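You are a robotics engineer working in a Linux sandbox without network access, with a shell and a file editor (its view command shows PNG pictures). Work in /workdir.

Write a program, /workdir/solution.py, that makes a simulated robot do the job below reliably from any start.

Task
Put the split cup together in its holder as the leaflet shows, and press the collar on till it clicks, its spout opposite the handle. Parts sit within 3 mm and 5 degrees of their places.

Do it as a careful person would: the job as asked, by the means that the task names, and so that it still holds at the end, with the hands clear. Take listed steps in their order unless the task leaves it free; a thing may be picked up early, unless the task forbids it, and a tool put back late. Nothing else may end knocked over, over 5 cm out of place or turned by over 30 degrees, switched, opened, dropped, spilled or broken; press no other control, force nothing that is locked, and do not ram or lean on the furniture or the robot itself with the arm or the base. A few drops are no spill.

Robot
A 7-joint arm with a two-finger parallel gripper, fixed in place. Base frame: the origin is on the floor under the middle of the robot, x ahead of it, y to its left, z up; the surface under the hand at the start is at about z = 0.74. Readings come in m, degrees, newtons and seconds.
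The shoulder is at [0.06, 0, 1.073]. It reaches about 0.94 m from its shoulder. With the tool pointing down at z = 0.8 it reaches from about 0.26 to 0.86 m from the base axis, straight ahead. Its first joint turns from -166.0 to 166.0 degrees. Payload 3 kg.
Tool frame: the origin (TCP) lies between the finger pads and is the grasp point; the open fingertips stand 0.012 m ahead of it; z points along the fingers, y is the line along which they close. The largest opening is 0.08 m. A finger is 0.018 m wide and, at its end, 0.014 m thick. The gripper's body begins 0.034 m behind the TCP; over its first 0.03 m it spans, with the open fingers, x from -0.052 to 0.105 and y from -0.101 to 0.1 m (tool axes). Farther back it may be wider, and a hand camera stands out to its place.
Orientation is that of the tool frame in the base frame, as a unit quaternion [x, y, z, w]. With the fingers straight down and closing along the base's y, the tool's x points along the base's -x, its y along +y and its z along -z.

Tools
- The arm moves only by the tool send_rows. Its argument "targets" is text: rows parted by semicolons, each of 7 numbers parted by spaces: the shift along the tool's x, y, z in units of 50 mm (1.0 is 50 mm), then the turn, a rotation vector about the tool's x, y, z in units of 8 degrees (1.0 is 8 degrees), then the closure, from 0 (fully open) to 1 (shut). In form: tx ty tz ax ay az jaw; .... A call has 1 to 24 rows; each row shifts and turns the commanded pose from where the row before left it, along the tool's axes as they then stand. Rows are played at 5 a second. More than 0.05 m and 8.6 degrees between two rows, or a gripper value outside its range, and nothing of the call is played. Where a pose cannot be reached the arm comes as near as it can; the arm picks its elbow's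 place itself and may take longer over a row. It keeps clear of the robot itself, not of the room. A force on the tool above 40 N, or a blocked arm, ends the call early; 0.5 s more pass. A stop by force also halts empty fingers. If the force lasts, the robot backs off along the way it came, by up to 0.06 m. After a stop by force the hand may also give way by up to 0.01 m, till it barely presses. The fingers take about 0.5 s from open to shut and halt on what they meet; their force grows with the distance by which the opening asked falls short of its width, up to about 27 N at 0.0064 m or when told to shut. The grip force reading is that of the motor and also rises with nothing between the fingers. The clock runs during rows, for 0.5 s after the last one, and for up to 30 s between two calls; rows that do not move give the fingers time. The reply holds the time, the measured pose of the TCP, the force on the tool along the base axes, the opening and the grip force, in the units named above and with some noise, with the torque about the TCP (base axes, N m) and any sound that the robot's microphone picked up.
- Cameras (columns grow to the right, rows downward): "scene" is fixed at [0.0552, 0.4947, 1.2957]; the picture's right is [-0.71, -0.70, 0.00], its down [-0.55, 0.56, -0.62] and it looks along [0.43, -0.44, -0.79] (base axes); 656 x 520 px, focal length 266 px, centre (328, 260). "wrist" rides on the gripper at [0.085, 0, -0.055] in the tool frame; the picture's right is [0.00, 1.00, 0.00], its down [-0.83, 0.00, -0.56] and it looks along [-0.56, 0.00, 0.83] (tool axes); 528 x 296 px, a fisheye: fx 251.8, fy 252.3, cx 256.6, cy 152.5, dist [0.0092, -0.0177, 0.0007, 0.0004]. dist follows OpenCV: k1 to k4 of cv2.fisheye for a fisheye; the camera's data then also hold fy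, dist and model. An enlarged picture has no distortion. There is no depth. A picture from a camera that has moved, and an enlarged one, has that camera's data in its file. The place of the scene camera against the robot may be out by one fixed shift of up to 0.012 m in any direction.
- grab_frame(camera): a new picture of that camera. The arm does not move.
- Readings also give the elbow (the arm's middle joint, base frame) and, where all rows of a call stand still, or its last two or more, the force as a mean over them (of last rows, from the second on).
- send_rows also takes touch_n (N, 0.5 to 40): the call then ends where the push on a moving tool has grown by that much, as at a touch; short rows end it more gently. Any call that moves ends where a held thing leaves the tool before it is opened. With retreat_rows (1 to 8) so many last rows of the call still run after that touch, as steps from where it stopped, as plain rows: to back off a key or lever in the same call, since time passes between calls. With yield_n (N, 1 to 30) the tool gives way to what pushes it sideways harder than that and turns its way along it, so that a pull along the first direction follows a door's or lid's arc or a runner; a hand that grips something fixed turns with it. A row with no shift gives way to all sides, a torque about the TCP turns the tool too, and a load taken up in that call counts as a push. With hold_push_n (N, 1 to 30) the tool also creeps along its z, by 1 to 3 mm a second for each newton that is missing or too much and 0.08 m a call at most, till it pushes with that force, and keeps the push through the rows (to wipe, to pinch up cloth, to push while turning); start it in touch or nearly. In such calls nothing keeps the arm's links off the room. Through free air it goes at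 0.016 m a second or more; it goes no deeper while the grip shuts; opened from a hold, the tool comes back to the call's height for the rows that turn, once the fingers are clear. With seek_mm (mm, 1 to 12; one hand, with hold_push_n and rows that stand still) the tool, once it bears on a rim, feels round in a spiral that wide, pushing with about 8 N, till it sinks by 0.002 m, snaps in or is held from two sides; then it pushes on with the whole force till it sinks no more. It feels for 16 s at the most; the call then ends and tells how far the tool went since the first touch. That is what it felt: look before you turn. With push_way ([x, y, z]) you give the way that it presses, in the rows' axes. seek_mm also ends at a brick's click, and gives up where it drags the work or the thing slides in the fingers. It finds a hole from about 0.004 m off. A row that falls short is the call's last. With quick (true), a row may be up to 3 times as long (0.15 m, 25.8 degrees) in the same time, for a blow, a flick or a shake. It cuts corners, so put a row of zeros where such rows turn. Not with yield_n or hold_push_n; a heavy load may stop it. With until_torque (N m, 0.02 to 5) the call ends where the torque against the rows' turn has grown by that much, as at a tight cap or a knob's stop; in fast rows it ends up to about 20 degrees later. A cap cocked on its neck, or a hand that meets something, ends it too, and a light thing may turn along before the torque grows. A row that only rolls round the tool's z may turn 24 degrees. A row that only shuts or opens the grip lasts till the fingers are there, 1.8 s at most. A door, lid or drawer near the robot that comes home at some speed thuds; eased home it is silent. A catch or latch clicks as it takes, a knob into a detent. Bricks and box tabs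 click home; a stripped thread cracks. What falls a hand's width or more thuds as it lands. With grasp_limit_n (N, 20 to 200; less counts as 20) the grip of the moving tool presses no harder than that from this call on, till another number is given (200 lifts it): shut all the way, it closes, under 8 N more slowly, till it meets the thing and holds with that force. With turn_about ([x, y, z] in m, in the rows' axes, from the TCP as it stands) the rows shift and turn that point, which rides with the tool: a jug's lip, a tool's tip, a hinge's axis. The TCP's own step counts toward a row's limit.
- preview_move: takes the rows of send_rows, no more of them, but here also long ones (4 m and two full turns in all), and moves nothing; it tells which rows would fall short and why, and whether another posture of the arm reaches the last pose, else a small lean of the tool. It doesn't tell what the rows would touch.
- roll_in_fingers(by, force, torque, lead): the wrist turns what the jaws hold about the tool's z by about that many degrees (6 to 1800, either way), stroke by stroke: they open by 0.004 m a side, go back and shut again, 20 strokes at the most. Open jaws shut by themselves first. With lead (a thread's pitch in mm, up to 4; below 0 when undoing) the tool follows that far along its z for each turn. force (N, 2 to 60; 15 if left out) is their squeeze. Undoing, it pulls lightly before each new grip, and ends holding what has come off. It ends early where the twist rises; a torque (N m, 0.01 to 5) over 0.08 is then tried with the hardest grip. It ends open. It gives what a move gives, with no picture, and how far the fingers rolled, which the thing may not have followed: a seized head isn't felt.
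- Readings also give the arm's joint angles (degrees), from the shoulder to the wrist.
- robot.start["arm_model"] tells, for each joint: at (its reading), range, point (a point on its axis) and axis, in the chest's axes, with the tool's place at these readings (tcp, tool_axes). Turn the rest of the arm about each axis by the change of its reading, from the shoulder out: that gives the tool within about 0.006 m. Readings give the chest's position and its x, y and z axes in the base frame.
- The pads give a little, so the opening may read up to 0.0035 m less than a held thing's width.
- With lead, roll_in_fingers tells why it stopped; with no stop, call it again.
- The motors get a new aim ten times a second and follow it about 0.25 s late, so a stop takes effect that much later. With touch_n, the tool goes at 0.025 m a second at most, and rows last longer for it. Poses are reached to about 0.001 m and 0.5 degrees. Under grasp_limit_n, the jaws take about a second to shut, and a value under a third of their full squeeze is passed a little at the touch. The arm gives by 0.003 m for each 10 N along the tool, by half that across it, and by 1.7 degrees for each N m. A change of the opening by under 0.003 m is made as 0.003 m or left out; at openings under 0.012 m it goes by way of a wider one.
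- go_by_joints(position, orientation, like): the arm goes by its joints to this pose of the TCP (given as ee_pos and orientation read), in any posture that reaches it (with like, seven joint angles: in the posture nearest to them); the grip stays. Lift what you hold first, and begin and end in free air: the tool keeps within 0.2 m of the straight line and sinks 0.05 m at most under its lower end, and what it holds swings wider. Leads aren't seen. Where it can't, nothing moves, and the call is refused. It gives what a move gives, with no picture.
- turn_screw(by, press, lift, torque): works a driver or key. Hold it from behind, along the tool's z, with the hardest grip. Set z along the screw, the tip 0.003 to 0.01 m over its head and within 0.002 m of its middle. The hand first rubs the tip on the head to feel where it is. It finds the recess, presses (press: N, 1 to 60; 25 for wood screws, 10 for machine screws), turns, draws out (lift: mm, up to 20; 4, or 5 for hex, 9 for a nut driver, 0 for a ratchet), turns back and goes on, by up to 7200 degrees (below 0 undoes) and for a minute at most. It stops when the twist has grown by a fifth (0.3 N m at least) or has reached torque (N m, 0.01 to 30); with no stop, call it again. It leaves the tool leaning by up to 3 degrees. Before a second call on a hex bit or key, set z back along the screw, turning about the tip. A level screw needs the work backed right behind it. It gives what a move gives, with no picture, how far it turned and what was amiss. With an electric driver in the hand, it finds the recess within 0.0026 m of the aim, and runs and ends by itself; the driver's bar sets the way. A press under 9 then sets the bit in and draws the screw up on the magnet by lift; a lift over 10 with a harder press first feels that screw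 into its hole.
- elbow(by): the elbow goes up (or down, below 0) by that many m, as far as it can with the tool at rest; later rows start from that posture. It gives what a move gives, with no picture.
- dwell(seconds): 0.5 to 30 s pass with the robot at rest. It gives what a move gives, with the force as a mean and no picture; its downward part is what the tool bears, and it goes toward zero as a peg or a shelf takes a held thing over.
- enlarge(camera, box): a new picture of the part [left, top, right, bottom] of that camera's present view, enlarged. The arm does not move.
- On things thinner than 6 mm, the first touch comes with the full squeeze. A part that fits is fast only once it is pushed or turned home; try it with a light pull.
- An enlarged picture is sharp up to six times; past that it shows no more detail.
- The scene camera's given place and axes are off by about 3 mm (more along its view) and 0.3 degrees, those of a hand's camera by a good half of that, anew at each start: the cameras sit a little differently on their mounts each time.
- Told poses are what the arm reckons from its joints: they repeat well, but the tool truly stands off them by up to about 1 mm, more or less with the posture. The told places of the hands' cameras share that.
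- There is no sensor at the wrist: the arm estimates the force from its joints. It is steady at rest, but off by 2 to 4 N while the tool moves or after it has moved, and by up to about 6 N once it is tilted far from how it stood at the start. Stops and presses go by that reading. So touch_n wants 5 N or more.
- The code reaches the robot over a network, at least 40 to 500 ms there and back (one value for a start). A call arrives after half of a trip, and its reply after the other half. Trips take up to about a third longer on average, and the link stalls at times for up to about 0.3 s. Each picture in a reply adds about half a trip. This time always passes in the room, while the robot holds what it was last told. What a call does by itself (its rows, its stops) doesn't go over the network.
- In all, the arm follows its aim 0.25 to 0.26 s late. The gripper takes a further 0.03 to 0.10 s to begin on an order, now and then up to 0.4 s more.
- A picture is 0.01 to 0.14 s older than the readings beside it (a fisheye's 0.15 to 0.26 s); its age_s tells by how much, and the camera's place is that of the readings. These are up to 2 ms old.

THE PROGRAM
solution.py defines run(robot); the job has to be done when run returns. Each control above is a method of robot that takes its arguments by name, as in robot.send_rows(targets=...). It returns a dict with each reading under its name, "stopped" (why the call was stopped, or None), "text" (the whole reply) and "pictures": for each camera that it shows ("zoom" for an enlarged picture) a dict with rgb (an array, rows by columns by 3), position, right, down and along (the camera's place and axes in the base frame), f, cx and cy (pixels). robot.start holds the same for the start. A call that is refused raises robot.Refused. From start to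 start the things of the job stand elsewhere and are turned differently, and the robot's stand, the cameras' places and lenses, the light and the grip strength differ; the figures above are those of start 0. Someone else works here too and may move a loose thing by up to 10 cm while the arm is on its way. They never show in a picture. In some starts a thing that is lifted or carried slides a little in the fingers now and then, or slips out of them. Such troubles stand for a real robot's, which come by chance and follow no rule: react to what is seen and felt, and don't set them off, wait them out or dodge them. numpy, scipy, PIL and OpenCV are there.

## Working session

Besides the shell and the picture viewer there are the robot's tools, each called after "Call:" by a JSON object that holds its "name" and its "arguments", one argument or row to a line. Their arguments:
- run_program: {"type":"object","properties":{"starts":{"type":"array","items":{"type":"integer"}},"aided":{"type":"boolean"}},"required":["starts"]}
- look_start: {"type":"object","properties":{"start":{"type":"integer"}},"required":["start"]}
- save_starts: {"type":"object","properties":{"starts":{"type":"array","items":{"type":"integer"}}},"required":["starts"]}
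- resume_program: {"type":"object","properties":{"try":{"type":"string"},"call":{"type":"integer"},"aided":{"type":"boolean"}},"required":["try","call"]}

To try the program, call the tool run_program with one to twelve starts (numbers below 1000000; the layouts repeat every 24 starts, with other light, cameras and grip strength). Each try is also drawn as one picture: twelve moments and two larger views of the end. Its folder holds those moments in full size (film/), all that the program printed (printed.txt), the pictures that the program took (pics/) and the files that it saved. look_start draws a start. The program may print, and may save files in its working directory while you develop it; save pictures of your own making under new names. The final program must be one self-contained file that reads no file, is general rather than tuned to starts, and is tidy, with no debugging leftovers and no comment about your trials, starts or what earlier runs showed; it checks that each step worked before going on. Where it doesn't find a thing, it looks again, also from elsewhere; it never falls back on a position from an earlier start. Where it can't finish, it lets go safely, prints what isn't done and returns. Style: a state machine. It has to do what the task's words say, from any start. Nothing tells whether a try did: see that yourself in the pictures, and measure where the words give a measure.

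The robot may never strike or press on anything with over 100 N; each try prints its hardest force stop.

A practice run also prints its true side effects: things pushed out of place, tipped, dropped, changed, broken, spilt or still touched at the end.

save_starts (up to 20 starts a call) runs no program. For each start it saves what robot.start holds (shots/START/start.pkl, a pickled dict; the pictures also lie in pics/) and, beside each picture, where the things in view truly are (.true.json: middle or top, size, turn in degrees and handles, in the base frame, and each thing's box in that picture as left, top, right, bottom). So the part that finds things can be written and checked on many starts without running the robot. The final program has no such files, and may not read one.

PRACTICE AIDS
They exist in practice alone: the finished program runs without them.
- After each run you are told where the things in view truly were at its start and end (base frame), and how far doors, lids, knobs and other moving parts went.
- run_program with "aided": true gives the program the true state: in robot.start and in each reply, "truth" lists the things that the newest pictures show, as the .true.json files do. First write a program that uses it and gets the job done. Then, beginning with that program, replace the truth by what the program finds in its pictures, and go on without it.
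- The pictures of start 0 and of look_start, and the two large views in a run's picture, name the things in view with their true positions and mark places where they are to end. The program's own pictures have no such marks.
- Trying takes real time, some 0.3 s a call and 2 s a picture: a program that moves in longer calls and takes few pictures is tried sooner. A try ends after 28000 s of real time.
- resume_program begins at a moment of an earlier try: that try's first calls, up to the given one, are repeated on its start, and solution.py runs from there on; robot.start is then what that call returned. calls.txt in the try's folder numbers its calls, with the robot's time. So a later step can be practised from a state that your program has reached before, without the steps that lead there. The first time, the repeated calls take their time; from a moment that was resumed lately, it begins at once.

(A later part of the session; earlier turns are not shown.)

```bash
cd /workdir; cat src/c_find.py src/d_arm.py
```

```text
# ---------------------------------------------------------------- finding the cup

TABLE_Z = 0.74
RIM_Z = TABLE_Z + 0.068
CUP_FLOOR_Z = TABLE_Z + 0.009
HOLDER_Z = TABLE_Z + 0.018
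BLOCK_Z = TABLE_Z + 0.022


def spot_cup(view):
    """The middle of a grey disc of the cup's size in a brown holder, where the arm can work; or None."""
    cell = 0.004
    xs, ys = np.meshgrid(np.arange(-0.9, 1.0, cell), np.arange(-0.95, 0.95, cell))
    radii = np.hypot(*np.meshgrid(*[np.arange(-18, 19) * cell] * 2))
    disc, band = radii < 0.050, (radii > 0.057) & (radii < 0.067)

    def mean_over(area, colour, z):
        pixels = view.project(np.dstack([xs, ys, np.full_like(xs, z)]))
        level = sample(view.likeness(colour), pixels) * view.shows(pixels)
        return cv2.filter2D(level, -1, area / area.sum())

    rim = mean_over(disc, GREY, RIM_Z) - mean_over(band, GREY, RIM_Z)
    workable = (abs(np.hypot(xs, ys) - 0.65) < 0.35) & (xs > -0.4 * abs(ys))
    score = workable * rim * np.minimum(mean_over(band, BROWN, HOLDER_Z) / 0.3, 1)
    best = np.unravel_index(np.argmax(score), score.shape)
    return np.array([xs[best], ys[best], RIM_Z]) if score[best] > 0.3 else None


def spot_leaflet(view, middle):
    """The leaflet as solids in the base frame: it leans back from where the table behind the cup ends at paper."""
    behind = pose((*middle[:2], TABLE_Z), turn(z=bearing(middle) - 90))
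    ys, xs = np.meshgrid(np.arange(0.06, 0.33, 0.003), np.arange(-0.28, 0.28, 0.01))
    pixels = view.project(place(behind, np.dstack([xs, ys, 0 * xs])))
    shown = view.without(CUP_BODY, pose(middle)).shows(pixels)
    wood, paper = (cv2.blur(sample(view.likeness(colour), pixels) * shown, (4, 1)) for colour in (BARE_WOOD, GREY))
    edges = np.minimum(wood[:, :-6], paper[:, 6:])
    clear = edges.max(1) > 0.6
    if clear.sum() < 12:
        return []
    slope, offset = siegelslopes(ys[0, 3 + edges[clear].argmax(1)], xs[clear, 0])
    foot = behind @ pose((0, offset, 0), turn(z=bearing((1, slope))) @ turn(x=-30))
    return [place(foot, strip) for strip in LEAFLET_SHAPE]


def fit_rim(view, cup, reach=4.0, rise=1.0):
    """The cup's pose with its place measured anew, and how much of the rim bears that out."""
    return fit([view], CUP_RIM, None, cup, (reach, reach, rise, 0.1, 0.1, 0.01), reach)


def spot_slot(views, middle):
    """The cup's yaw, roughly: the side on which something grey stands out from its body."""
    clear = [(view, grown(view.draw(CUP_BODY, pose(middle))[0], 3) == 0) for view in views]

    def greyness(yaw):
        masks = [(view, free & (view.draw(SLOT_BLOCK, pose(middle, turn(z=yaw)))[0] > 0)) for view, free in clear]
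        return sum((view.likeness(GREY)[mask] - 0.6).sum() for view, mask in masks)

    return max(range(0, 360, 3), key=greyness)


def fit_slot(view, cup, doubt):
    """The cup's pose with its yaw measured on the handle's slot, and how much of the slot bears that out."""
    guesses = [spun(cup, yaw) for yaw in range(-doubt, doubt + 1)]
    turned, support = best_fit(view, SLOT_FACES, None, guesses, (0.1, 0.05, 0.1, 0.01, 0.01, 2), 1.0)
    return pose(cup[:3, 3], turn(z=bearing(turned[:3, 0]))), support


# ---------------------------------------------------------------- finding loose parts

@dataclass(eq=False)
class Rest:
    """A way for a part to stand or lie: what shows of it, how it is turned, and the height it rests on."""
    shape: list
    rotation: np.ndarray
    level: float
    yaws: range = range(0, 360, 10)
    spread: tuple = (5, 5, 0.6, 0.3, 0.3, 8)

    def at(self, spot, yaw):
        """The part's pose when the middle of what shows of it lies over a spot."""
        rotation = turn(z=yaw) @ self.rotation
        corners = np.vstack(self.shape) @ rotation.T
        middle = rotation @ middle_of(self.shape)
        return pose([spot[0] - middle[0], spot[1] - middle[1], self.level - corners[:, 2].min()], rotation)


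@dataclass
class Sighting:
    """A pose in which a part was seen, and how well the pictures bear it out, from 0 to 1."""
    rest: Rest
    pose: np.ndarray
    score: float

    @property
    def middle(self):
        return place(self.pose, middle_of(self.rest.shape))

    @property
    def upright(self):
        """The pose without the lean that a slot allows: fingers that lean would wedge the part in it."""
        return turned_about(self.pose, turn(z=bearing(self.pose[:3, 0])) @ self.pose[:3, :3].T, self.middle)


def middle_of(solids):
    corners = np.vstack(solids)
    return (corners.min(0) + corners.max(0)) / 2


def patches(view, colour, least_area, least_wood=0.0):
    """The middles (pixels) of the patches of a colour that aren't printed on white paper, with some table around."""
    coloured = np.uint8((view.likeness(colour) > 0.5) & ~view.hidden)
    count, labels, stats, middles = cv2.connectedComponentsWithStats(coloured)
    for label in range(1, count):
        spot = view.on_level(middles[label], TABLE_Z + 0.02)
        if spot is None or stats[label, cv2.CC_STAT_AREA] < least_area * view.scale(spot) ** 2:
            continue
        mask = np.uint8(labels == label)
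        near, far = ((grown(mask, by) > grown(mask, 3)) & ~view.hidden for by in (6, 20))
        if view.share(GREY, near) < 0.6 and view.share(BARE_WOOD, far) >= least_wood:
            yield middles[label]


def match(view, colour, rest, pixel):
    """Poses near a pixel in which a part fits the colour there, the best first."""
    height = place(rest.at((0, 0), 0), middle_of(rest.shape))[2]
    spot = view.on_level(pixel, height)
    if spot is None:
        return []
    slack = int(0.035 * view.scale(spot))
    level = np.pad(view.likeness(colour), slack)
    found = []
    for yaw in rest.yaws:
        weights = stencil(view, rest.shape, rest.at(spot, yaw))
        left, top, wide, high = cv2.boundingRect(np.uint8(weights != 0))
        if not wide:
            continue
        scores = cv2.matchTemplate(level[top:top + high + 2 * slack, left:left + wide + 2 * slack],
                                   weights[top:top + high, left:left + wide], cv2.TM_CCORR)
        _, score, _, where = cv2.minMaxLoc(scores)
        there = view.on_level(pixel + np.array(where) - slack, height)
        if there is not None:
            found.append(Sighting(rest, rest.at(there, yaw), score))
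    return sorted(found, key=lambda sighting: -sighting.score)


def tumbled_poses(views, solids, colour, spot):
    """Poses near a spot, however turned, in which solids cover much of their colour and little else; the best first."""
    random = np.random.default_rng(int(views[0].rgb.sum()))
    middle = middle_of(solids)
    owners = [solids[number] for number in np.linspace(0, len(solids) - 1, 60).round().astype(int)]
    points = np.array([random.dirichlet(np.full(len(solid), 1.5 / len(solid))) @ solid for solid in owners]) - middle
    levels = [cv2.GaussianBlur(view.likeness(colour) * ~view.hidden, (0, 0), MM * view.scale(spot)) for view in views]

    def merit(guesses):
        clouds = guesses[:, None, :3] + points @ Rotation.from_rotvec(guesses[:, 3:]).as_matrix().transpose(0, 2, 1)
        fills, areas = [], []
        for view, level in zip(views, levels):
            pixels = view.project(clouds)
            scatter = pixels - pixels.mean(1, keepdims=True)
            fills.append(sample(level, pixels) * (clouds[..., 2] > TABLE_Z - 3 * MM))
            areas.append(np.sqrt(abs(np.linalg.det(scatter.transpose(0, 2, 1) @ scatter))))
        return (np.mean(fills, 0) ** 2).mean(1) * np.mean(np.mean(fills, 2) * areas, 0) ** 0.5

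    guesses = np.c_[spot + random.normal(0, 0.02, (2500, 3)), Rotation.random(2500, random).as_rotvec()]
    scores = merit(guesses)
    for stride in np.geomspace(1, 0.1, 240):
        trials = guesses + stride * random.normal(0, np.repeat([0.008, 0.25], 3), guesses.shape)
        trial_scores = merit(trials)
        better = trial_scores > scores
        guesses[better], scores[better] = trials[better], trial_scores[better]
        keep = np.argsort(-scores)[:max(int(0.97 * len(scores)), 40)]
        guesses, scores = guesses[keep], scores[keep]
    return [pose(guess[:3], turn(*np.degrees(guess[3:]))) @ pose(-middle) for guess in guesses]


def refined(views, colour, rest, guess):
    """A sighting fitted to pictures, scored by its colour and its outline alike."""
    frame, support = fit(views, rest.shape, colour, guess, rest.spread)
    filling = np.mean([agreement(view, rest.shape, colour, frame) for view in views])
    return Sighting(rest, frame, (support + filling) / 2)


# ---------------------------------------------------------------- the arm

SHOULDER = np.array([0.06, 0.0, 1.073])
CAMERA_MOUNT = np.array([0.085, 0.0, -0.055])
FINGERS_DOWN = np.diag([-1.0, 1.0, -1.0])
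EASY_YAWS = (-97, 178)
FULL_OPENING = 0.08
FINGERTIP = 0.012


def azimuth(point):
    """The yaw at which a point lies from the shoulder."""
    return bearing(point - SHOULDER)


def downward(position, yaw):
    """The tool with its fingers straight down and its camera looking along a yaw."""
    return pose(position, turn(z=yaw) @ FINGERS_DOWN)


def yaw_and_tilt(tool):
    """The tool's yaw, counted within the wrist's range, and its tilt as a rotation vector."""
    back = -tool[:3, 2]
    axis = np.cross(UP, back)
    tilt = axis / max(length(axis), 1e-9) * angle_between(UP, back)
    return wrap(bearing(-turn(*-tilt) @ tool[:3, 0]), azimuth(tool[:3, 3]) + 45), tilt


def tilt_of(tool):
    return angle_between(tool[:3, 2], -UP)


def awkwardness(tool):
    """By how much the tool's yaw lies outside the range that the wrist takes with ease."""
    yaw = yaw_and_tilt(tool)[0] - azimuth(tool[:3, 3])
    return abs(yaw - np.clip(yaw, *EASY_YAWS))


def spare_reach(tool):
    """How far the wrist stays short of the stretched arm's length."""
    flange = tool[:3, 3] - 0.2104 * tool[:3, 2] - SHOULDER
    along = flange @ tool[:3, 2]
    return 0.7193 - np.hypot(along, length(flange - along * tool[:3, 2]) - 0.088)


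def wrist_bend(tool):
    """The angle between forearm and fingers with the elbow up. Where there is none left, the arm twists itself."""
    outward = heading(azimuth(tool[:3, 3]))
    wrist = tool[:3, 3] - 0.2104 * tool[:3, 2] - 0.088 * outward - SHOULDER
    fold = np.arccos(min((0.393 ** 2 + length(wrist) ** 2 - 0.327 ** 2) / (2 * 0.393 * length(wrist)), 1))
    return angle_between(wrist, -UP) - 12 - np.degrees(fold + np.arctan2(tool[:3, 2] @ outward, -tool[2, 2]))


def strain(tool):
    """What speaks against a pose of the tool for the arm's sake."""
    spare = spare_reach(tool)
    return awkwardness(tool) / 5 + max(12 - wrist_bend(tool), 0) / 5 + max(0.01 - spare, 0) * 100 - spare


def within_reach(tool, pivot=None, stroke=0.0):
    """The tool, leaned outward about a pivot just so far that the arm reaches it and a stroke beyond."""
    pivot = tool[:3, 3] if pivot is None else pivot
    for lean in np.arange(0, 40, 0.25):
        leaned = turned_about(tool, turn(*heading(azimuth(pivot) - 90) * lean), pivot)
        if spare_reach(advanced(leaned, stroke)) > 0.004:
            break
    return leaned


def advanced(tool, by):
    """The tool moved along its fingers."""
    return shifted(tool, by * tool[:3, 2])


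def at_height(tool, z):
    return shifted(tool, (z - tool[2, 3]) * UP)


def path_between(start, target, step):
    """Poses along a straight line, with the wrist turning the way that keeps it within its range."""
    ends = np.array([np.r_[tool[:3, 3], np.hstack(yaw_and_tilt(tool))] for tool in (start, target)])
    way = ends[1] - ends[0]
    count = int(max(length(way[:3]) / step, (abs(way[3]) + length(way[4:])) / 7)) + 1
    return [turned_about(downward(row[:3], row[3]), turn(*row[4:]), row[:3])
            for row in np.linspace(*ends, count + 1)[1:]]


class Mishap(Exception):
    """A move ended early: the arm was blocked or fell short, or what it held left the fingers."""


class Arm:
    """Moves the tool to poses of the base frame, and takes pictures with the wrist camera."""

    def __init__(self, robot):
        self.robot = robot
        self.read(robot.start)
        self.aim, self.opening, self.mount, self.fell_short = self.tool, FULL_OPENING, CAMERA_MOUNT, False
        self.white = white_of(robot.start["pictures"]["wrist"])
        self.first_view, self.first_tool = View(robot.start["pictures"]["wrist"], self.white), self.tool

    def read(self, reply):
        self.tool = pose(reply["ee_pos"], Rotation.from_quat(reply["orientation"]).as_matrix())
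        self.width, self.joints, self.heard = reply["width"], reply["joint angles"], str(reply.get("heard", ""))

    def rows(self, poses):
        """The text of the rows that lead from the last aim through these poses."""
        steps = [change_between(before, after) for before, after in zip([self.aim, *poses], poses)]
        rows = [[*step[:3] / 50, *step[3:] / 8, 1 - self.opening / FULL_OPENING] for step in steps]
        return "; ".join(" ".join(f"{x:.5f}" for x in row) for row in rows)

    def play(self, poses, touch=None):
        """Plays a row for each pose. Tells whether a touch of the given force ended them."""
        guard = {"touch_n": touch} if touch else {}
        for first in range(0, len(poses), 24):
            batch = poses[first:first + 24]
            reply = self.robot.send_rows(targets=self.rows(batch), **guard)
            self.read(reply)
            self.fell_short = not reply["stopped"] and length(change_between(batch[-1], self.tool)) > 20
            stopped = "fell short" if self.fell_short else reply["stopped"] or ""
            self.aim = self.tool if stopped else batch[-1]
            if "as much as was asked" in stopped:
                return True
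            if stopped:
                raise Mishap(stopped)
        return False

    def go(self, target, step=0.03, touch=None, pressing=False):
        """Moves straight to a pose and stands still. Tells whether a touch ended the move."""
        target = within_reach(target)
        touched = self.play([*path_between(self.aim, target, step), target], touch)
        if not touched and not pressing:
            # Rows are steps from the last aim, so what is known of that aim is kept true to the readings.
            miss = change_between(self.aim, self.tool)
            self.aim = moved(self.aim, miss * (0.4 if length(miss[:3]) < 1.5 else 1))
        return touched

    def draw_along(self, by, push):
        """Moves sideways and all the while presses down on what the fingertips touch."""
        poses = [shifted(self.aim, by * share) for share in np.linspace(0, 1, 24)]
        self.read(self.robot.send_rows(targets=self.rows(poses), hold_push_n=push))
        self.aim = self.tool

    def can_go(self, *targets):
        """Whether the arm would reach these poses, one after the other."""
        return "fall short" not in self.robot.preview_move(targets=self.rows(targets))["text"]

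    def unwind(self, target):
        """Takes the posture in which the arm stands in one upright plane at a pose, if there is a way to it."""
        position, orientation = target[:3, 3], Rotation.from_matrix(target[:3, :3]).as_quat()
        ahead = azimuth(position)
        plane = [ahead, -10, 0, 130, 0, 60, ahead - yaw_and_tilt(target)[0]]
        with suppress(self.robot.Refused):
            self.read(self.robot.go_by_joints(position=position.tolist(), orientation=orientation.tolist(), like=plane))
            self.aim = self.tool

    def lift_elbow(self):
        """Takes the elbow as high as it goes with the tool at rest."""
        with suppress(self.robot.Refused):
            self.read(self.robot.elbow(by=0.3))

    def rise(self, z):
        if self.aim[2, 3] < z - 0.005:
            self.go(at_height(self.aim, z))

    def get_clear(self, z):
        """Rises to a height. An arm that has come up against the robot's own body is freed by its joints."""
        with suppress(Mishap):
            self.rise(z)
        here = self.tool[:3, 3]
        if self.fell_short or here[2] < z - 0.01:
            distance, side = np.clip(length((here - SHOULDER)[:2]), 0.42, 0.72), np.clip(azimuth(here), -105, 105)
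            free = downward(SHOULDER + distance * heading(side), yaw_and_tilt(self.tool)[0])
            self.unwind(at_height(free, max(here[2], z + 0.05)))

    def travel(self, target):
        """Goes to a pose by way of a height at which the hand is clear of the work."""
        self.rise(min(target[2, 3], RIM_Z + 0.08))
        self.go(target)

    def set_opening(self, opening):
        self.opening = opening
        self.play([self.aim] * 2)

    def picture(self, points=None, margin=0.0):
        """The wrist camera's whole picture, or the enlarged part of it that holds the points and a margin."""
        if points is None:
            return self.robot.grab_frame(camera="wrist")["pictures"]["wrist"]
        points = place(self.first_tool @ inverse(self.tool), points)
        pixels, border = self.first_view.project(points), margin * self.first_view.scale(points.mean(0))
        size = np.array(self.first_view.size[::-1])
        low = np.clip(pixels.min(0) - border, 0, size - 40)
        high = np.clip(pixels.max(0) + border, low + 40, size)
        return self.robot.enlarge(camera="wrist", box=[int(x) for x in (*low, *high)])["pictures"]["zoom"]

    def look(self, solids=None, frame=None, margin=0.01):
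        """A view of everything, or a close one of solids that stand at a pose."""
        picture = self.picture() if solids is None else self.picture(place(frame, np.vstack(solids)), margin)
        return View(picture, self.white, place(self.tool, self.mount)).without(finger_shape(self.width), self.tool)
```

```bash
cd /workdir; cat src/e_parts.py; cat dev/tail.py; cat dev/sum.py; cat tmp/s32.py
```

```text
# ---------------------------------------------------------------- the parts

MISSING, ENTERED, SEATED = "missing", "entered", "seated"
HOVER_Z = RIM_Z + 0.05


@dataclass
class Grip:
    """A way to hold a part."""
    pose: np.ndarray        # of the tool, in the part's frame
    width: float            # of the part there
    opening: float          # of the fingers around it
    drawback: float = 0.0

    def squeezed(self, hold):
        """A part's pose in the tool once the fingers have centred it and laid its faces flat to their own."""
        faces = hold @ self.pose
        twist = turn(*np.degrees(np.cross(faces[:3, 1], (0, 1, 0))))
        return shifted(turned_about(hold, twist, faces[:3, 3]), np.array([0, -faces[1, 3], 0]))


@dataclass
class Plan:
    """How a part is to be moved: where it is, the grip on it, and where it goes."""
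    stand: np.ndarray
    grip: Grip
    goal: np.ndarray

    @property
    def take(self):
        """The tool's pose as it takes the part."""
        return self.stand @ self.grip.pose

    @property
    def put(self):
        """The tool's pose as it lets go."""
        return self.goal @ self.grip.pose

    @property
    def tool(self):
        """The pose for taking the part, leaned where the arm needs that."""
        return within_reach(self.take)

    @property
    def hover(self):
        """From where the part gets a last close look."""
        return downward((*self.tool[:2, 3], HOVER_Z), yaw_and_tilt(self.tool)[0])


class Part:
    """A part of the cup. Its seat is a pose in the cup's frame."""
    name: str
    colour: tuple
    shape: list
    held_shape: list        # what shows of it in its colour between the fingers
    least_area: float       # of its patch in a picture,
    least_stray_area: float  # and of one that is worth a close look after a slip
    rest: Rest              # as it is laid out
    grips: list             # by which it can be fitted
    seat: np.ndarray
    height: float
    least_overlap: float    # with the fingers, for it to be carried on
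    mouth: np.ndarray       # the point of it that enters first
    travel: float           # from entering to its seat
    least_depth: float      # before it may be let go
    play: float             # with which it enters
    grip_spread: tuple      # of its pose: as it is gripped,
    held_spread: tuple      # as it is carried,
    slid_spread: tuple      # and after sliding in the fingers
    lookalikes: list        # turns about its middle that change its look but little
    alike = (0,)            # yaws that leave it the same
    twists = (0,)           # yaws by which it may slide round in the fingers
    astray = False          # whether it may lie anyhow, after a slip

    def sight(self, view, expected=None):
        """The best sighting of the part as it is laid out, or None; of two alike, the one near where it is expected."""
        def distance(sighting):
            return 0 if expected is None else length((sighting.middle - expected)[:2])

        def merit(sighting):
            return sighting.score - 4 * np.clip(distance(sighting), 0.015, 0.06)

        def best_from(seeds):
            rough = [sighting for seed in seeds for sighting in match(view, self.colour, self.rest, seed)[:3]]
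            return [refined([view], self.colour, self.rest, sighting.pose)
                    for sighting in sorted(rough, key=merit)[-6:] if sighting.score > 0.2]

        found = best_from(patches(view, self.colour, self.least_area))
        again = ([max(found, key=merit).middle] if found else []) + ([] if expected is None else [expected])
        found += best_from(map(view.project, again))
        if found and expected is not None:
            best, nearest = max(found, key=merit), min(found, key=distance)
            guesses = self.close_guesses(best.pose) + self.close_guesses(nearest.pose)
            found = [refined([view], self.colour, rest, guess) for rest, guess in guesses]
        return max(found, key=merit, default=None)

    def close_guesses(self, rough):
        """What a rough pose may turn out to be from close above."""
        return [(self.rest, rough)]

    def sight_anyhow(self, views, spot, likely=()):
        """The best sighting of the part near a spot, however it lies; some poses may be more likely than others."""
        anyhow = replace(self.rest, shape=self.shape, spread=(8, 8, 8, 15, 15, 15))

        def merit(sighting):
            return sum(sighting.score + refined([view], self.colour, anyhow, sighting.pose).score for view in views)

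        def best_of(guesses):
            return max((refined(views, self.colour, anyhow, guess) for guess in guesses), key=merit)

        likely = sorted(likely, key=lambda one: sum(agreement(view, self.shape, self.colour, one) for view in views))
        found = best_of(tumbled_poses(views, self.shape, self.colour, spot)[:24:3] + likely[-8:])
        middle = pose(middle_of(self.shape))
        found = best_of([found.pose @ middle @ pose(rotation=flip) @ inverse(middle) for flip in self.lookalikes])
        tidy = refined(views, self.colour, self.rest, self.rest.at(found.middle, bearing(found.pose[:3, 0])))
        return tidy if tidy.score > found.score - 0.05 else found

    def rescues(self, stand, cup, spot):
        """Plans that take the part from where it has fallen to a bare spot or onto the cup, nearer to being fitted."""
        raise NotImplementedError

    def marks(self):
        """Points on the part that the hand has to stay clear of."""
        return np.vstack(self.shape)

    def deepest(self, hold):
        """How far the part is led in while it is held."""
        return self.travel + 2 * MM

    def fit_held(self, view, guess, spread, reach):
        """The part's pose between the fingers, and how well the picture bears it out."""
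        return fit([view], self.held_shape, self.colour, guess, spread, reach)

    def settled(self, hold, grip):
        """A measured hold, put right where the fingers fix it better than a picture does."""
        return hold

    def overlap(self, hold):
        """How far the fingers reach down the part."""
        return self.height - place(inverse(hold), (0, 0, FINGERTIP))[2]

    def seating(self, view, cup, felt=False):
        """Whether the part is missing, has entered or is seated, by a picture and by whether it was felt to be home."""
        raise NotImplementedError


class Divider(Part):
    """A plate that stands in the slotted block, and slides down one of the cup's five slots."""
    height, least_overlap = 58 * MM, 8 * MM
    mouth, travel, least_depth, play = np.zeros(3), 58 * MM, 8 * MM, 0.6 * MM
    least_area, least_stray_area, alike = 1.2e-4, 2.4e-4, (0, 180)
    grips = [Grip(downward((0, 0, z * MM), 180), 3 * MM, 12 * MM, (z - 40) / 8) for z in (40, 48)]
    lookalikes = [turn(), turn(y=180)]
    grip_spread, held_spread, slid_spread = (2, 1, .05, 2, .1, 1), (.05, 1, .5, 1, .05, 1), (.05, 1, 5, 1, .05, 1)

    def __init__(self, kind, colour, size, slot):
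        self.name, self.colour, self.size, self.shape = f"{kind} divider", colour, size, divider_shape(size)
        self.seat = pose((0, slot * 17 * MM, -58 * MM))
        self.top = box((-size / 2, size / 2), (-1.5, 1.5), (58,))
        self.held_shape = [self.top, box((size / 2,), (-1.5, 1.5), (3, 58))]
        above_block = [box((-size / 2, size / 2), (-1.5, 1.5), (16, 58))]
        self.rest = Rest(above_block, np.eye(3), BLOCK_Z, range(0, 180, 3), (5, 5, 0.1, 1.5, 0.1, 8))

    def close_guesses(self, rough):
        return [(replace(self.rest, shape=shape), spun(rough, yaw) @ pose((x * MM, 0, 0)))
                for shape in (self.shape, self.held_shape) for yaw in self.alike for x in (0, -6, 6)]

    def fallen_into(self, cup):
        """Poses in which it tends to come to rest in the cup."""
        rests = [Rest(self.shape, turn(y=-slope) @ turn(x=90), CUP_FLOOR_Z) for slope in (40, 80)]
        aslant = [rest.at(cup[:3, 3] + aside * MM * heading(yaw), yaw)
                  for rest, aside, yaw in itertools.product(rests, (0, 6, 14), range(0, 360, 10))]
        wedges = np.random.default_rng(0).uniform((-20, -38, -20, -20, -25, 0), (20, 38, 20, 20, 25, 180), (1200, 6))
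        centred = pose(-middle_of(self.shape))
        return aslant + [cup @ pose(np.array(middle) * MM, turn(z=yaw) @ turn(x=lean) @ turn(y=roll)) @ centred
                         for *middle, yaw, lean, roll in wedges]

    def edge_grips(self):
        """Grips across the plate's height: square to one face, or aslant at an end."""
        face = pose(middle_of(self.shape), turn(x=-90))
        spots = [(x, 0, 10.5) for x in (0, -20, 20)] + [(end * (self.size / 2 - 3), end * 40, 6) for end in (1, -1)]
        for (x, swing, back), yaw in itertools.product(spots, (0, 180)):
            tool = face @ pose((x * MM, 0, 0), turn(y=swing)) @ downward(back * MM * UP, yaw)
            yield Grip(tool, 58 * MM, 70 * MM, abs(x) / 40 + abs(swing) / 20)

    def face_grips(self):
        """Grips on the plate's faces, all round its border."""
        half = self.size / 2
        borders = ((0, 29, half), (90, half, 29), (180, 29, half), (270, half, 29))
        for (side, reach, span), along, lean in itertools.product(borders, (-1, 0, 1), (-30, 0, 30)):
            tip = pose(np.array([along * (span - 12), 0, reach - 13]) * MM, turn(y=lean))
            tool = pose(middle_of(self.shape), turn(y=side)) @ tip @ downward(FINGERTIP * UP, 0)
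            yield Grip(tool, 3 * MM, 13 * MM, 1 + abs(along) / 4)

    def levelled(self, stand):
        """A pose that is nearly flat, made quite so: fingers that lean at all would miss one of the thin edges."""
        middle, normal = place(stand, middle_of(self.shape)), stand[:3, 1] * np.sign(stand[2, 1])
        if abs(stand[2, 1]) < np.cos(np.radians(6)):
            return stand
        flat = turned_about(stand, turn(*np.degrees(np.cross(normal, UP))), middle)
        return shifted(flat, max(TABLE_Z + 1.5 * MM - middle[2], 0) * UP)

    @staticmethod
    def raised(flat):
        """The pose to which it is scooped up from lying flat on the cup."""
        return shifted(flat @ pose(rotation=turn(x=-52)), 6 * MM * UP)

    def rescues(self, stand, cup, spot):
        """Taken by its edges it goes flat onto the cup, jutting out; taken by its faces it is tipped onto the table."""
        def scooping(flat):
            return min(strain(spun(self.raised(flat), yaw) @ self.grips[1].pose) for yaw in self.alike)

        on_cup = min((cup @ pose((17 * heading(side) + 1.5 * UP) * MM, turn(z=side + 90) @ turn(x=90))
                      for side in (45, -45)), key=scooping)
        for face in (spun(self.levelled(stand), yaw) for yaw in self.alike):
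            for grip in self.edge_grips():
                yield Plan(face, grip, on_cup)
            for grip in self.face_grips():
                tipped = turn(x=25) @ FINGERS_DOWN @ grip.pose[:3, :3].T
                yield Plan(face, grip, Rest(self.shape, tipped, TABLE_Z).at(spot, azimuth(spot)))

    def marks(self):
        half = self.size / 2
        return np.array([(x, 0, z) for x in np.linspace(-half, half, 11) for z in np.linspace(0, 58, 7)]) * MM

    def deepest(self, hold):
        return self.height - self.overlap(hold) - 2 * MM

    def fit_held(self, view, guess, spread, reach):
        """Its long edges look alike wherever it is held, so its colour also has to end at its lower corner."""
        found, support = super().fit_held(view, guess, spread, reach)
        within, beyond = (view.draw([box((self.size / 2,), (-1, 1), zs)], found)[0] for zs in ((4.5, 8), (-2, 1.5)))
        return found, (2 * support + view.share(self.colour, within) - view.share(self.colour, beyond)) / 3

    def settled(self, hold, grip):
        return grip.squeezed(hold)

    def seating(self, view, cup, felt=False):
        millimetre, inside = view.scale(cup[:3, 3]) * MM, view.draw(CUP_BODY, cup)[0]
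        frames = [shifted(cup @ self.seat, rise * MM * UP) for rise in range(0, 50, 2)]
        tops = [view.draw([self.top], frame)[0] for frame in frames]
        bodies = [grown(view.draw(self.shape, frame)[0], round(1.5 * millimetre)) for frame in frames]
        bands = [inside * (grown(top, round(5 * millimetre)) > body) for top, body in zip(tops, bodies)]
        in_slot = [view.share(self.colour, top) > 0.25 and view.share(self.colour, band) < 0.12
                   for top, band in zip(tops, bands)]
        may_jut = max(view.share(self.colour, top > bodies[0]) for top in tops[2:]) > 0.15
        if in_slot[0] and (felt or not may_jut):
            return SEATED
        return ENTERED if any(in_slot) and not felt else MISSING


class Handle(Part):
    """Its key slides down the slot on the outside of the cup."""
    name, colour, least_area, least_stray_area = "handle", PURPLE, 3e-4, 1.2e-4
    shape = held_shape = HANDLE_SHAPE
    rest = Rest(shape, np.eye(3), TABLE_Z)
    lookalikes = [turn(), turn(z=180)]
    seat = pose((77.15 * MM, 0, -41.5 * MM))
    height, least_overlap = 32 * MM, 7 * MM
    mouth, travel, least_depth, play = np.array([-21.25 * MM, 0, 0]), 33 * MM, 8 * MM, 0.3 * MM
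    grips = [Grip(downward((1 * MM, 0, z * MM), yaw), 13.6 * MM, 32 * MM, (z - 20) / 10 + (180 - yaw) / 500)
             for z in (20, 28, 36) for yaw in (180, 0)]
    grip_spread, held_spread, slid_spread = (2, .5, .05, 1, .1, 1), (.1, .3, .2, .3, .1, .3), (.5, .5, 5, 1, 1, 1)

    def rescues(self, stand, cup, spot):
        """It is taken across any of its sides and left on its feet, else on its side, else just turned round."""
        sides = [((0, 0, 22), turn(z=90), 45.5), ((14, 0, 22), turn(), 13.6), ((0, 0, 26), turn(), 13.6),
                 ((17.5, 0, 16), turn(x=90), 31.7), ((-17, 0, 16), turn(x=90), 32)]
        swings = np.arange(0, 360, 22.5)
        # Let go at a slant, it drops the rest of the way onto its feet or its side.
        aims = [(turn(x=roll), 0) for roll in (0, 12, -12)] + [(turn(y=25), 1), (turn(y=-25), 1)]
        aims += [(turn(x=roll), 5) for roll in (90, -90, 105, -105, 120, -120)] + [(stand[:3, :3], 10)]
        for (point, across, width), swing, yaw, back in itertools.product(sides, swings, (0, 180), (0, 9)):
            tool = pose(np.array(point) * MM, across @ turn(y=swing)) @ downward(back * MM * UP, yaw)
            for rotation, drawback in aims if tilt_of(stand @ tool) < 50 else []:
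                tilt = tilt_of(pose(rotation=rotation) @ tool)
                grip = Grip(tool, width * MM, (width + 16) * MM, drawback + tilt / 40 + back / 18)
                for way in range(0, 360, 30) if tilt < 58 else []:
                    goal = Rest(self.shape, rotation, TABLE_Z).at(spot, way)
                    if length(change_between(stand, goal)[3:]) > 55:
                        yield Plan(stand, grip, goal)

    def seating(self, view, cup, felt=False):
        guesses = [shifted(cup @ self.seat, rise * MM * UP) for rise in (0, 10, 20)]
        support = best_fit(view, self.shape[2:], self.colour, guesses, (.5, 2, 5, 1, 1, 2))[1]
        return MISSING if support < 0.5 else SEATED if felt else ENTERED


class Collar(Part):
    """It goes over the rim with its tab over the handle's slot, which puts its spout opposite the handle."""
    name, colour, least_area, least_stray_area = "collar", PURPLE, 1e-3, 2e-3
    shape = held_shape = COLLAR_SHAPE
    rest = Rest(shape, np.eye(3), TABLE_Z)
    lookalikes = [turn(z=yaw) @ turn(x=flip) for yaw in range(0, 360, 20) for flip in (0, 180)]
    twists = (0, -3, 3, -6, 6, -9, 9)
    seat = pose((0, 0, -7.5 * MM))
    height, least_overlap = 23.7 * MM, 7.5 * MM
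    mouth, travel, least_depth, play = np.zeros(3), 7.5 * MM, 4 * MM, 0.4 * MM
    grips = [Grip(downward((55.25 * heading(angle) + 24.7 * UP) * MM, angle + side), 3 * MM, 16 * MM)
             for angle in range(-140, 141, 10) for side in (90, -90)]
    grip_spread, held_spread, slid_spread = (2, 2, .5, 2, 2, 2), (1, 1, 1, 1.5, 1.5, 1.5), (2, 2, 5, 3, 3, 2)

    def rescues(self, stand, cup, spot):
        return [Plan(stand, grip, self.rest.at(spot, bearing(stand[:3, 0]))) for grip in self.grips]

    def seating(self, view, cup, felt=False):
        seat = cup @ self.seat
        found, support = fit([view], self.shape, self.colour, seat, (1, 1, 2, 2, 2, 3))
        miss = change_between(seat, found)
        in_place = support > 0.6 and length(miss[:3]) < 3 and length(miss[3:]) < 4
        return MISSING if not in_place else SEATED if felt else ENTERED


def parts_in_order():
    """The parts in the order of the leaflet."""
    return [Divider("long", RED, 99, 0), Divider("medium", TEAL, 92, 1), Divider("medium", TEAL, 92, -1),
            Divider("short", YELLOW, 69, 2), Divider("short", YELLOW, 69, -2), Handle(), Collar()]


# ======== dev logging (not part of the final program)
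import io as _io, contextlib as _cl, pickle as _pk, traceback as _tb
_LOG=[]; _ST=dict(state='',job=None,t=0,truth=None,n=0)
np.set_printoptions(precision=2,suppress=True,linewidth=200)
def _r(x,k=2): return np.round(np.asarray(x,float),k).tolist()
class _Robot:
    def __init__(s,r): s.r=r; s.start=r.start; s.Refused=r.Refused
    def __getattr__(s,name):
        def call(**k):
            try: rep=getattr(s.r,name)(**k)
            except s.Refused as e: print('   REFUSED',name,e); raise
            _ST['n']+=1; _ST['t']=rep.get('time',_ST['t']); _ST['rep']=rep if 'ee_pos' in rep else _ST.get('rep')
            if rep.get('heard'): print('   HEARD',rep['heard'],rep.get('contact_force'))
            if rep.get('stopped') and 'as much as was asked' not in rep['stopped']: print('   STOP',rep['stopped'],rep['ee_pos'],rep['contact_force'])
            if name in('grab_frame','enlarge'):
                j=_ST['job']; a=j.arm; _ST['truth']=rep.get('truth')
                _LOG.append(dict(n=_ST['n'],cam=k['camera'] if name=='grab_frame' else 'zoom',tag=_ST['state'],p=a.tool[:3,3].copy(),R=a.tool[:3,:3].copy(),width=a.width,truth=rep.get('truth'),time=_ST['t'],mount=a.mount.copy(),white=a.white.copy(),cup=j.cup,hold=j.hold))
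            return rep
        return call
def _wrap_state(name):
    f=getattr(Job,name)
    def g(self):
        _ST['state']=name+' '+(self.part.name if self.todo else ''); q=self.arm.joints; print('%s #%d t%.0f'%(_ST['state'],_ST['n'],_ST['t']),*(['Q',q] if abs(q[2])>45 else []))
        r=f(self)
        if name in('gauge','inspect') and self.cup is not None: print('   cup',_r(self.cup[:2,3]*1000,1),_r(bearing(self.cup[:3,0])),'mount',_r((self.arm.mount-CAMERA_MOUNT)*1000,1))
        if name=='size_up' and self.plan: print('   plan',_r(self.plan.grip.pose[:3,3]*1000,0),'w',self.plan.grip.width,'tilt',_r(angle_between(-UP,self.plan.tool[:3,2]),0),'goal',_r(self.plan.goal[:3,3]*1000,0))
        if name in('find','approach','search') and self.sighting and not (name=='find' and r==self.search): print('   sight',"t%.0f n%.0f"%(angle_between(UP,self.sighting.pose[:3,2]),angle_between(UP,self.sighting.pose[:3,1])),_r(self.sighting.middle*1000,0),_r(bearing(self.sighting.pose[:3,0]),0),_r(self.sighting.score))
        if name=='approach' and self.plan: print('   grip',_r(self.plan.grip.pose[:3,3]*1000,0),_r(bearing(-self.plan.grip.pose[:3,0]),0),'lean',_r(angle_between(-UP,self.plan.tool[:3,2]),1))
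        if name in('pinch','lift','align') and self.hold is not None: print('   hold',_r(change_between(inverse(self.plan.grip.pose),self.hold),1),'w',self.arm.width,'sup',_r(_ST.get('sup',0)),'ov',_r(self.part.overlap(self.hold)*1000,1))
        return r
    g.__name__=name; setattr(Job,name,g)
for _n in 'get_ready survey gauge inspect find approach grasp lift put_back align insert push_home press recover give_up finish pinch back_off size_up drag set_down scoop search salvage stand_up'.split():
    if hasattr(Job,_n): _wrap_state(_n)
_fit=fit
def fit(*a,**k):
    r=_fit(*a,**k)
    if a[2] is not None: _ST.setdefault('sups',[]).append(r[1]); _ST['sup']=max(_ST['sups'])
    return r
_look=Arm.look
def _look2(self,*a,**k):
    _ST['sups']=[]; return _look(self,*a,**k)
Arm.look=_look2
_go=Arm.go
def _go2(self,target,*a,**k):
    r=_go(self,target,*a,**k); j=_ST['job']; d=change_between(within_reach(target),self.tool)
    if _ST['state'].startswith('insert') and j.hold is not None and k.get('touch'):
        m=place(inverse(j.cup@j.part.seat)@self.tool@j.hold,j.part.mouth)-j.part.mouth-j.part.travel*UP
        print('   mouth',_r(m*1000,1),'touch' if r else '',_r(change_between(j.cup@j.part.seat,self.tool@j.hold)[3:],1))
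    elif r: print('   touch',_r(d[:3],1),_ST['rep']['contact_force'])
    elif not k.get('pressing') and length(d[:3])>3: print('   OFF',_r(d,1),_ST['rep']['joint angles'])
    return r
Arm.go=_go2
def run(robot):
    b=_io.StringIO()
    try:
        with _cl.redirect_stdout(b):
            _ST['job']=j=Job(_Robot(robot)); j.run(); print('END t%.0f calls %d'%(_ST['t'],_ST['n']))
    except Exception: b.write(_tb.format_exc())
    finally: open('out.txt','w').write(b.getvalue()); _pk.dump(_LOG,open('log.pkl','wb')); print(*b.getvalue().splitlines()[-2:])
_can=Arm.can_go
def _can2(self,*t):
    r=_can(self,*t)
    if not r: print('   cannot go')
    return r
Arm.can_go=_can2
import sys,glob,re,collections
# python3 dev/sum.py 017 : anomalies of each run of a batch
for run in sorted(glob.glob('/workdir/runs/%s_*'%sys.argv[1]),key=lambda r:int(r.split('start')[-1])):
    try: L=open(run+'/out.txt').read().splitlines()
    except OSError: print(run,'no out'); continue
    seq=collections.OrderedDict(); notes=[]; state=''; part=''; lows=[]
    for l in L:
        m=re.match(r'(\w+) (.*)#(\d+) t',l)
        if m:
            state,part,n=m.group(1),m.group(2).strip(),m.group(3)
            seq.setdefault(part,[]).append(state); continue
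        s=l.strip(); tag='%s/%s#%s '%(part[:3],state,n)
        if (s.startswith(('STOP','OFF','REFUSED')) and state!='drag') or (s.startswith('HEARD') and 'snap' not in s) or (s.startswith('touch') and state not in('press','put_back','push_home','drag','set_down','stand_up')): notes.append(tag+s[:70])
        if s.startswith('hold'):
            v=eval(s[5:s.index(']')+1]); sup=float(s.split('sup')[1].split()[0])
            if v[2]<-2.5 and not (notes and 'slid' in notes[-1] and abs(float(notes[-1].split()[-1])-v[2])<1.5 and part[:3]==notes[-1][:3]): notes.append(tag+'slid %.1f'%v[2])
            if sup<.55: notes.append(tag+'sup %.2f'%sup)
        if s.startswith('mouth') and 'touch' in s:
            v=eval(s[6:s.index(']')+1])
            if -v[2]<{'h':30,'c':4}.get(part[0],12): notes.append(tag+'jam %s'%v)
    ab=dict(find='f',approach='a',grasp='g',lift='l',align='A',insert='I',inspect='.',put_back='B',push_home='H',press='P',recover='R',give_up='X',survey='s',get_ready='',gauge='G',finish='',pinch='',back_off='b',size_up='Z',drag='D',set_down='S',scoop='C',search='?',salvage='V',stand_up='U')
    norm={'lon':'sG.faglAI.','med':'faglAI.'*2,'sho':'faglAI.'*2,'han':'faglAI.','col':'faglAI.P.','':''}
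    odd=['%s:%s'%(p[:3],q) for p,q in((p,''.join(ab.get(x,'?') for x in q)) for p,q in seq.items()) if q!=norm[p[:3]]]
    print(run.split('start')[-1],'OK' if any(l.startswith('Done') for l in L) else 'FAIL '+L[-2][:80],L[-1][4:9],*odd,*['| '+n for n in notes[:int(sys.argv[2]) if len(sys.argv)>2 else 8]])
exec(open('/workdir/tmp/s30.py').read().split("def one")[0])
from scipy.stats import theilslopes
CUP={}
for f in sorted(glob.glob('runs/09[89]*/out.txt')+glob.glob('runs/100*/out.txt')):
    m=re.search(r'cup \[(-?[\d.]+), (-?[\d.]+)\]',open(f).read()); CUP[int(re.search(r'start(\d+)',f).group(1))%24]=np.array([float(m.group(1))/1e3,float(m.group(2))/1e3,RIM_Z])
def line(f,cup,k):
    c=json.load(open(f[:-4]+'.json')); c['rgb']=cv2.imread(f)[:,:,::-1].copy()
    if abs(c['position'][2]-1.075)>.01 or length((np.array(c['position'])-cup+.225*heading(azimuth(cup)))[:2])>.04: return
    v=View(c,white_of(c)); ft=feet(v,cup); x,y,a=TRUE[k]
    loc=place(inverse(pose((x,y,0),turn(z=a))),ft); loc[:,1]+=.093; loc=loc[abs(loc[:,0])<.2]
    if len(loc)<10: return
    s,o=theilslopes(loc[:,1],loc[:,0],method='joint')[:2]; return round(o*1000),round(np.degrees(s))
def one(run):
    k=int(re.search(r'start(\d+)',run).group(1))%24
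    fs=sorted(glob.glob(run+'/pics/*_wrist.png'),key=lambda f:int(f.split('/')[-1].split('_')[0]))[1:]
    a=next(filter(None,(line(f,CUP[k],k) for f in fs)),None); b=next(filter(None,(line(f,CUP[k],k) for f in fs[::-1])),None)
    return run,k,a,b
if __name__=='__main__':
    runs=[r for r in sorted(glob.glob('runs/*_start*')) if int(r[5:8])>=int(sys.argv[1])]
    with Pool() as p: R=p.map(one,runs,4)
    ok=[r for r in R if r[2] and r[3]]; print(len(R),len(ok))
    for run,k,a,b in ok:
        if abs(a[0]-b[0])>12 or abs(a[1]-b[1])>4: print(run,'layout',k,a,b)
```

```bash
cd /workdir; sed -n 298,428p src/f_job.py; dev/build.sh
```

```text
    def drawbacks(self, plan):
        """What speaks against a plan, want of room aside."""
        take, put = plan.take, plan.put
        failures = sum(length(change_between(take, tool)) < 6 for tool in self.failed_grips)
        way = length(change_between(take, self.arm.tool))
        return strain(take) + strain(put) + plan.grip.drawback + 2 * failures + way / 300

    def reachable(self, plan):
        """Whether the arm, from its present posture, would get to both ends of a plan."""
        take, put = plan.tool, within_reach(plan.put)
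        way = [self.arm.aim, take, at_height(take, HOVER_Z), at_height(put, HOVER_Z), put]
        legs = [path_between(start, end, 1) for start, end in zip(way, way[1:])]
        return self.arm.can_go(*(step for leg in legs for step in reversed(leg[::-10])))

    def plans(self, stand, grips):
        """The plans for fitting the part; first the one that is easiest for the arm and has most room for the hand."""
        part, obstacles = self.part, self.obstacles()

        def cost(plan):
            return self.drawbacks(plan) + 400 * max(0.012 - clearance(plan.tool, plan.grip.opening, obstacles), 0)

        seat = self.cup @ part.seat
        return sorted((Plan(spun(stand, yaw), grip, seat) for grip in grips for yaw in part.alike), key=cost)

    def approach(self):
        """Hovers over the part and looks closely, till it is where the hand expects it."""
        arm, part, last = self.arm, self.part, self.sighting
        self.plan = first = self.plans(last.upright, part.grips)[0]
        arm.opening = first.grip.opening
        arm.travel(first.hover)
        self.sighting = self.sight_part(arm.look(part.shape, last.pose, 0.025), last.middle)
        if not self.sighting or self.sighting.score < 0.55:
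            part.astray = len(self.false_sightings) == 2
            self.false_sightings.append(last)
            self.failed_grips.append(first.take)
            return self.find
        self.plan = self.plans(self.sighting.upright, part.grips)[0]
        self.too_far = tilt_of(within_reach(self.plan.put)) > 8 and not self.visits[self.set_down]
        if self.elusive:
            return self.search
        miss = change_between(first.hover, self.plan.hover)
        return self.approach if length(miss[:3]) > 12 or length(miss[3:]) > 12 else self.grasp

    def holding(self):
        """Whether the fingers stand as far apart as the part is wide."""
        return -3 * MM < self.arm.width - self.plan.grip.width < 1.3 * MM and self.arm.width > 0.8 * MM

    def let_go(self):
        """Opens the fingers and draws them back."""
        self.hold = None
        self.arm.set_opening(self.plan.grip.opening)
        self.arm.go(advanced(self.arm.aim, -0.03))
        self.arm.rise(HOVER_Z)

    def grasp(self):
        """Lowers the open fingers around the part, unless they touch something on the way."""
        arm, tool = self.arm, self.plan.tool
        arm.opening = self.plan.grip.opening
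        arm.go(advanced(tool, min(tool[2, 3] - HOVER_Z + 0.01, -0.03)))
        arm.go(tool, step=0.005, touch=TOUCH_N)
        return self.pinch if arm.tool[2, 3] < tool[2, 3] + 2.5 * MM else self.back_off

    def close_on_part(self):
        """Shuts the fingers. Tells whether they hold the part."""
        self.hold = self.plan.grip.squeezed(inverse(self.arm.tool) @ self.plan.stand)
        self.arm.set_opening(0)
        return self.holding()

    def pinch(self):
        """Shuts the fingers, and makes sure that they hold the part as planned."""
        part = self.part
        if not self.close_on_part() or self.measure_hold(part.grip_spread, part.grip_spread, GRIP_ERRORS) < 0.25:
            return self.back_off
        self.hold = self.plan.grip.squeezed(self.hold)
        part.astray = True
        return self.lift

    def back_off(self):
        """Leaves a grip that didn't work, so that another is tried."""
        self.failed_grips.append(self.plan.take)
        self.let_go()
        return self.find

    def measure_hold(self, spread, wider_spread, shifts):
        """Measures the part in the fingers, where it may be off by one of the shifts. Tells how well it showed."""
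        arm, part = self.arm, self.part
        corners = np.vstack(part.shape)
        view = arm.look([corners, corners - 0.025 * UP], arm.tool @ self.hold, 0.006)
        twisted = [part.fit_held(view, arm.tool @ spun(self.hold, yaw), spread, 2.5) for yaw in part.twists]
        slid = [part.fit_held(view, arm.tool @ shifted(self.hold, shift), wider_spread, 3) for shift in shifts]
        (found, support), elsewhere = (max(fits, key=lambda one: one[1]) for fits in (twisted, slid))
        if elsewhere[1] > support + 0.08:
            found, support = elsewhere
        if support > LEAST_SUPPORT:
            self.hold = part.settled(inverse(arm.tool) @ found, self.plan.grip)
        return support

    def measure_slide(self):
        return self.measure_hold(self.part.held_spread, self.part.slid_spread, SLIDES) > LEAST_SUPPORT

    def measure_elsewhere(self):
        """Measures the held part a quarter turn round the cup, where nothing of its own colour may lie behind it."""
        here, middle = self.arm.aim, self.cup[:3, 3]
        quarter = np.copysign(90, azimuth(middle) + np.mean(EASY_YAWS) - yaw_and_tilt(here)[0])
        self.arm.go(shifted(turned_about(here, turn(z=quarter), middle), 0.02 * UP))
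        shows = self.measure_slide()
        self.arm.go(at_height(here, max(here[2, 3], self.carry_height())))
        return shows

    def carry_height(self):
        """The tool's height at which the held part is clear of the cup and of the other parts."""
        lowest = place(self.arm.tool @ self.hold, np.vstack(self.part.shape))[:, 2].min()
        return self.arm.tool[2, 3] + RIM_Z + CARRY_GAP - lowest

    def lift(self):
        """Lifts the part, and checks that it has come along and hasn't slid too far."""
        self.arm.go(advanced(self.arm.aim, -0.025), step=0.008)
        self.arm.rise(self.carry_height())
        self.measure_slide()
        if not self.holding():
            return self.recover
        return self.align if self.part.overlap(self.hold) > self.part.least_overlap else self.put_back

    def put_down(self, where):
        """Lowers the held part till it rests at a pose, and lets go."""
        tool = within_reach(where @ inverse(self.hold), where[:3, 3])
        self.arm.rise(self.carry_height())
        self.arm.go(at_height(tool, max(self.carry_height(), tool[2, 3] + 0.03)))
        self.arm.go(shifted(tool, 0.03 * UP), step=0.01, touch=TOUCH_N)
        self.arm.go(shifted(tool, -1 * MM * UP), step=0.002, touch=TOUCH_N, pressing=True)
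        self.let_go()
1840 solution.py
```

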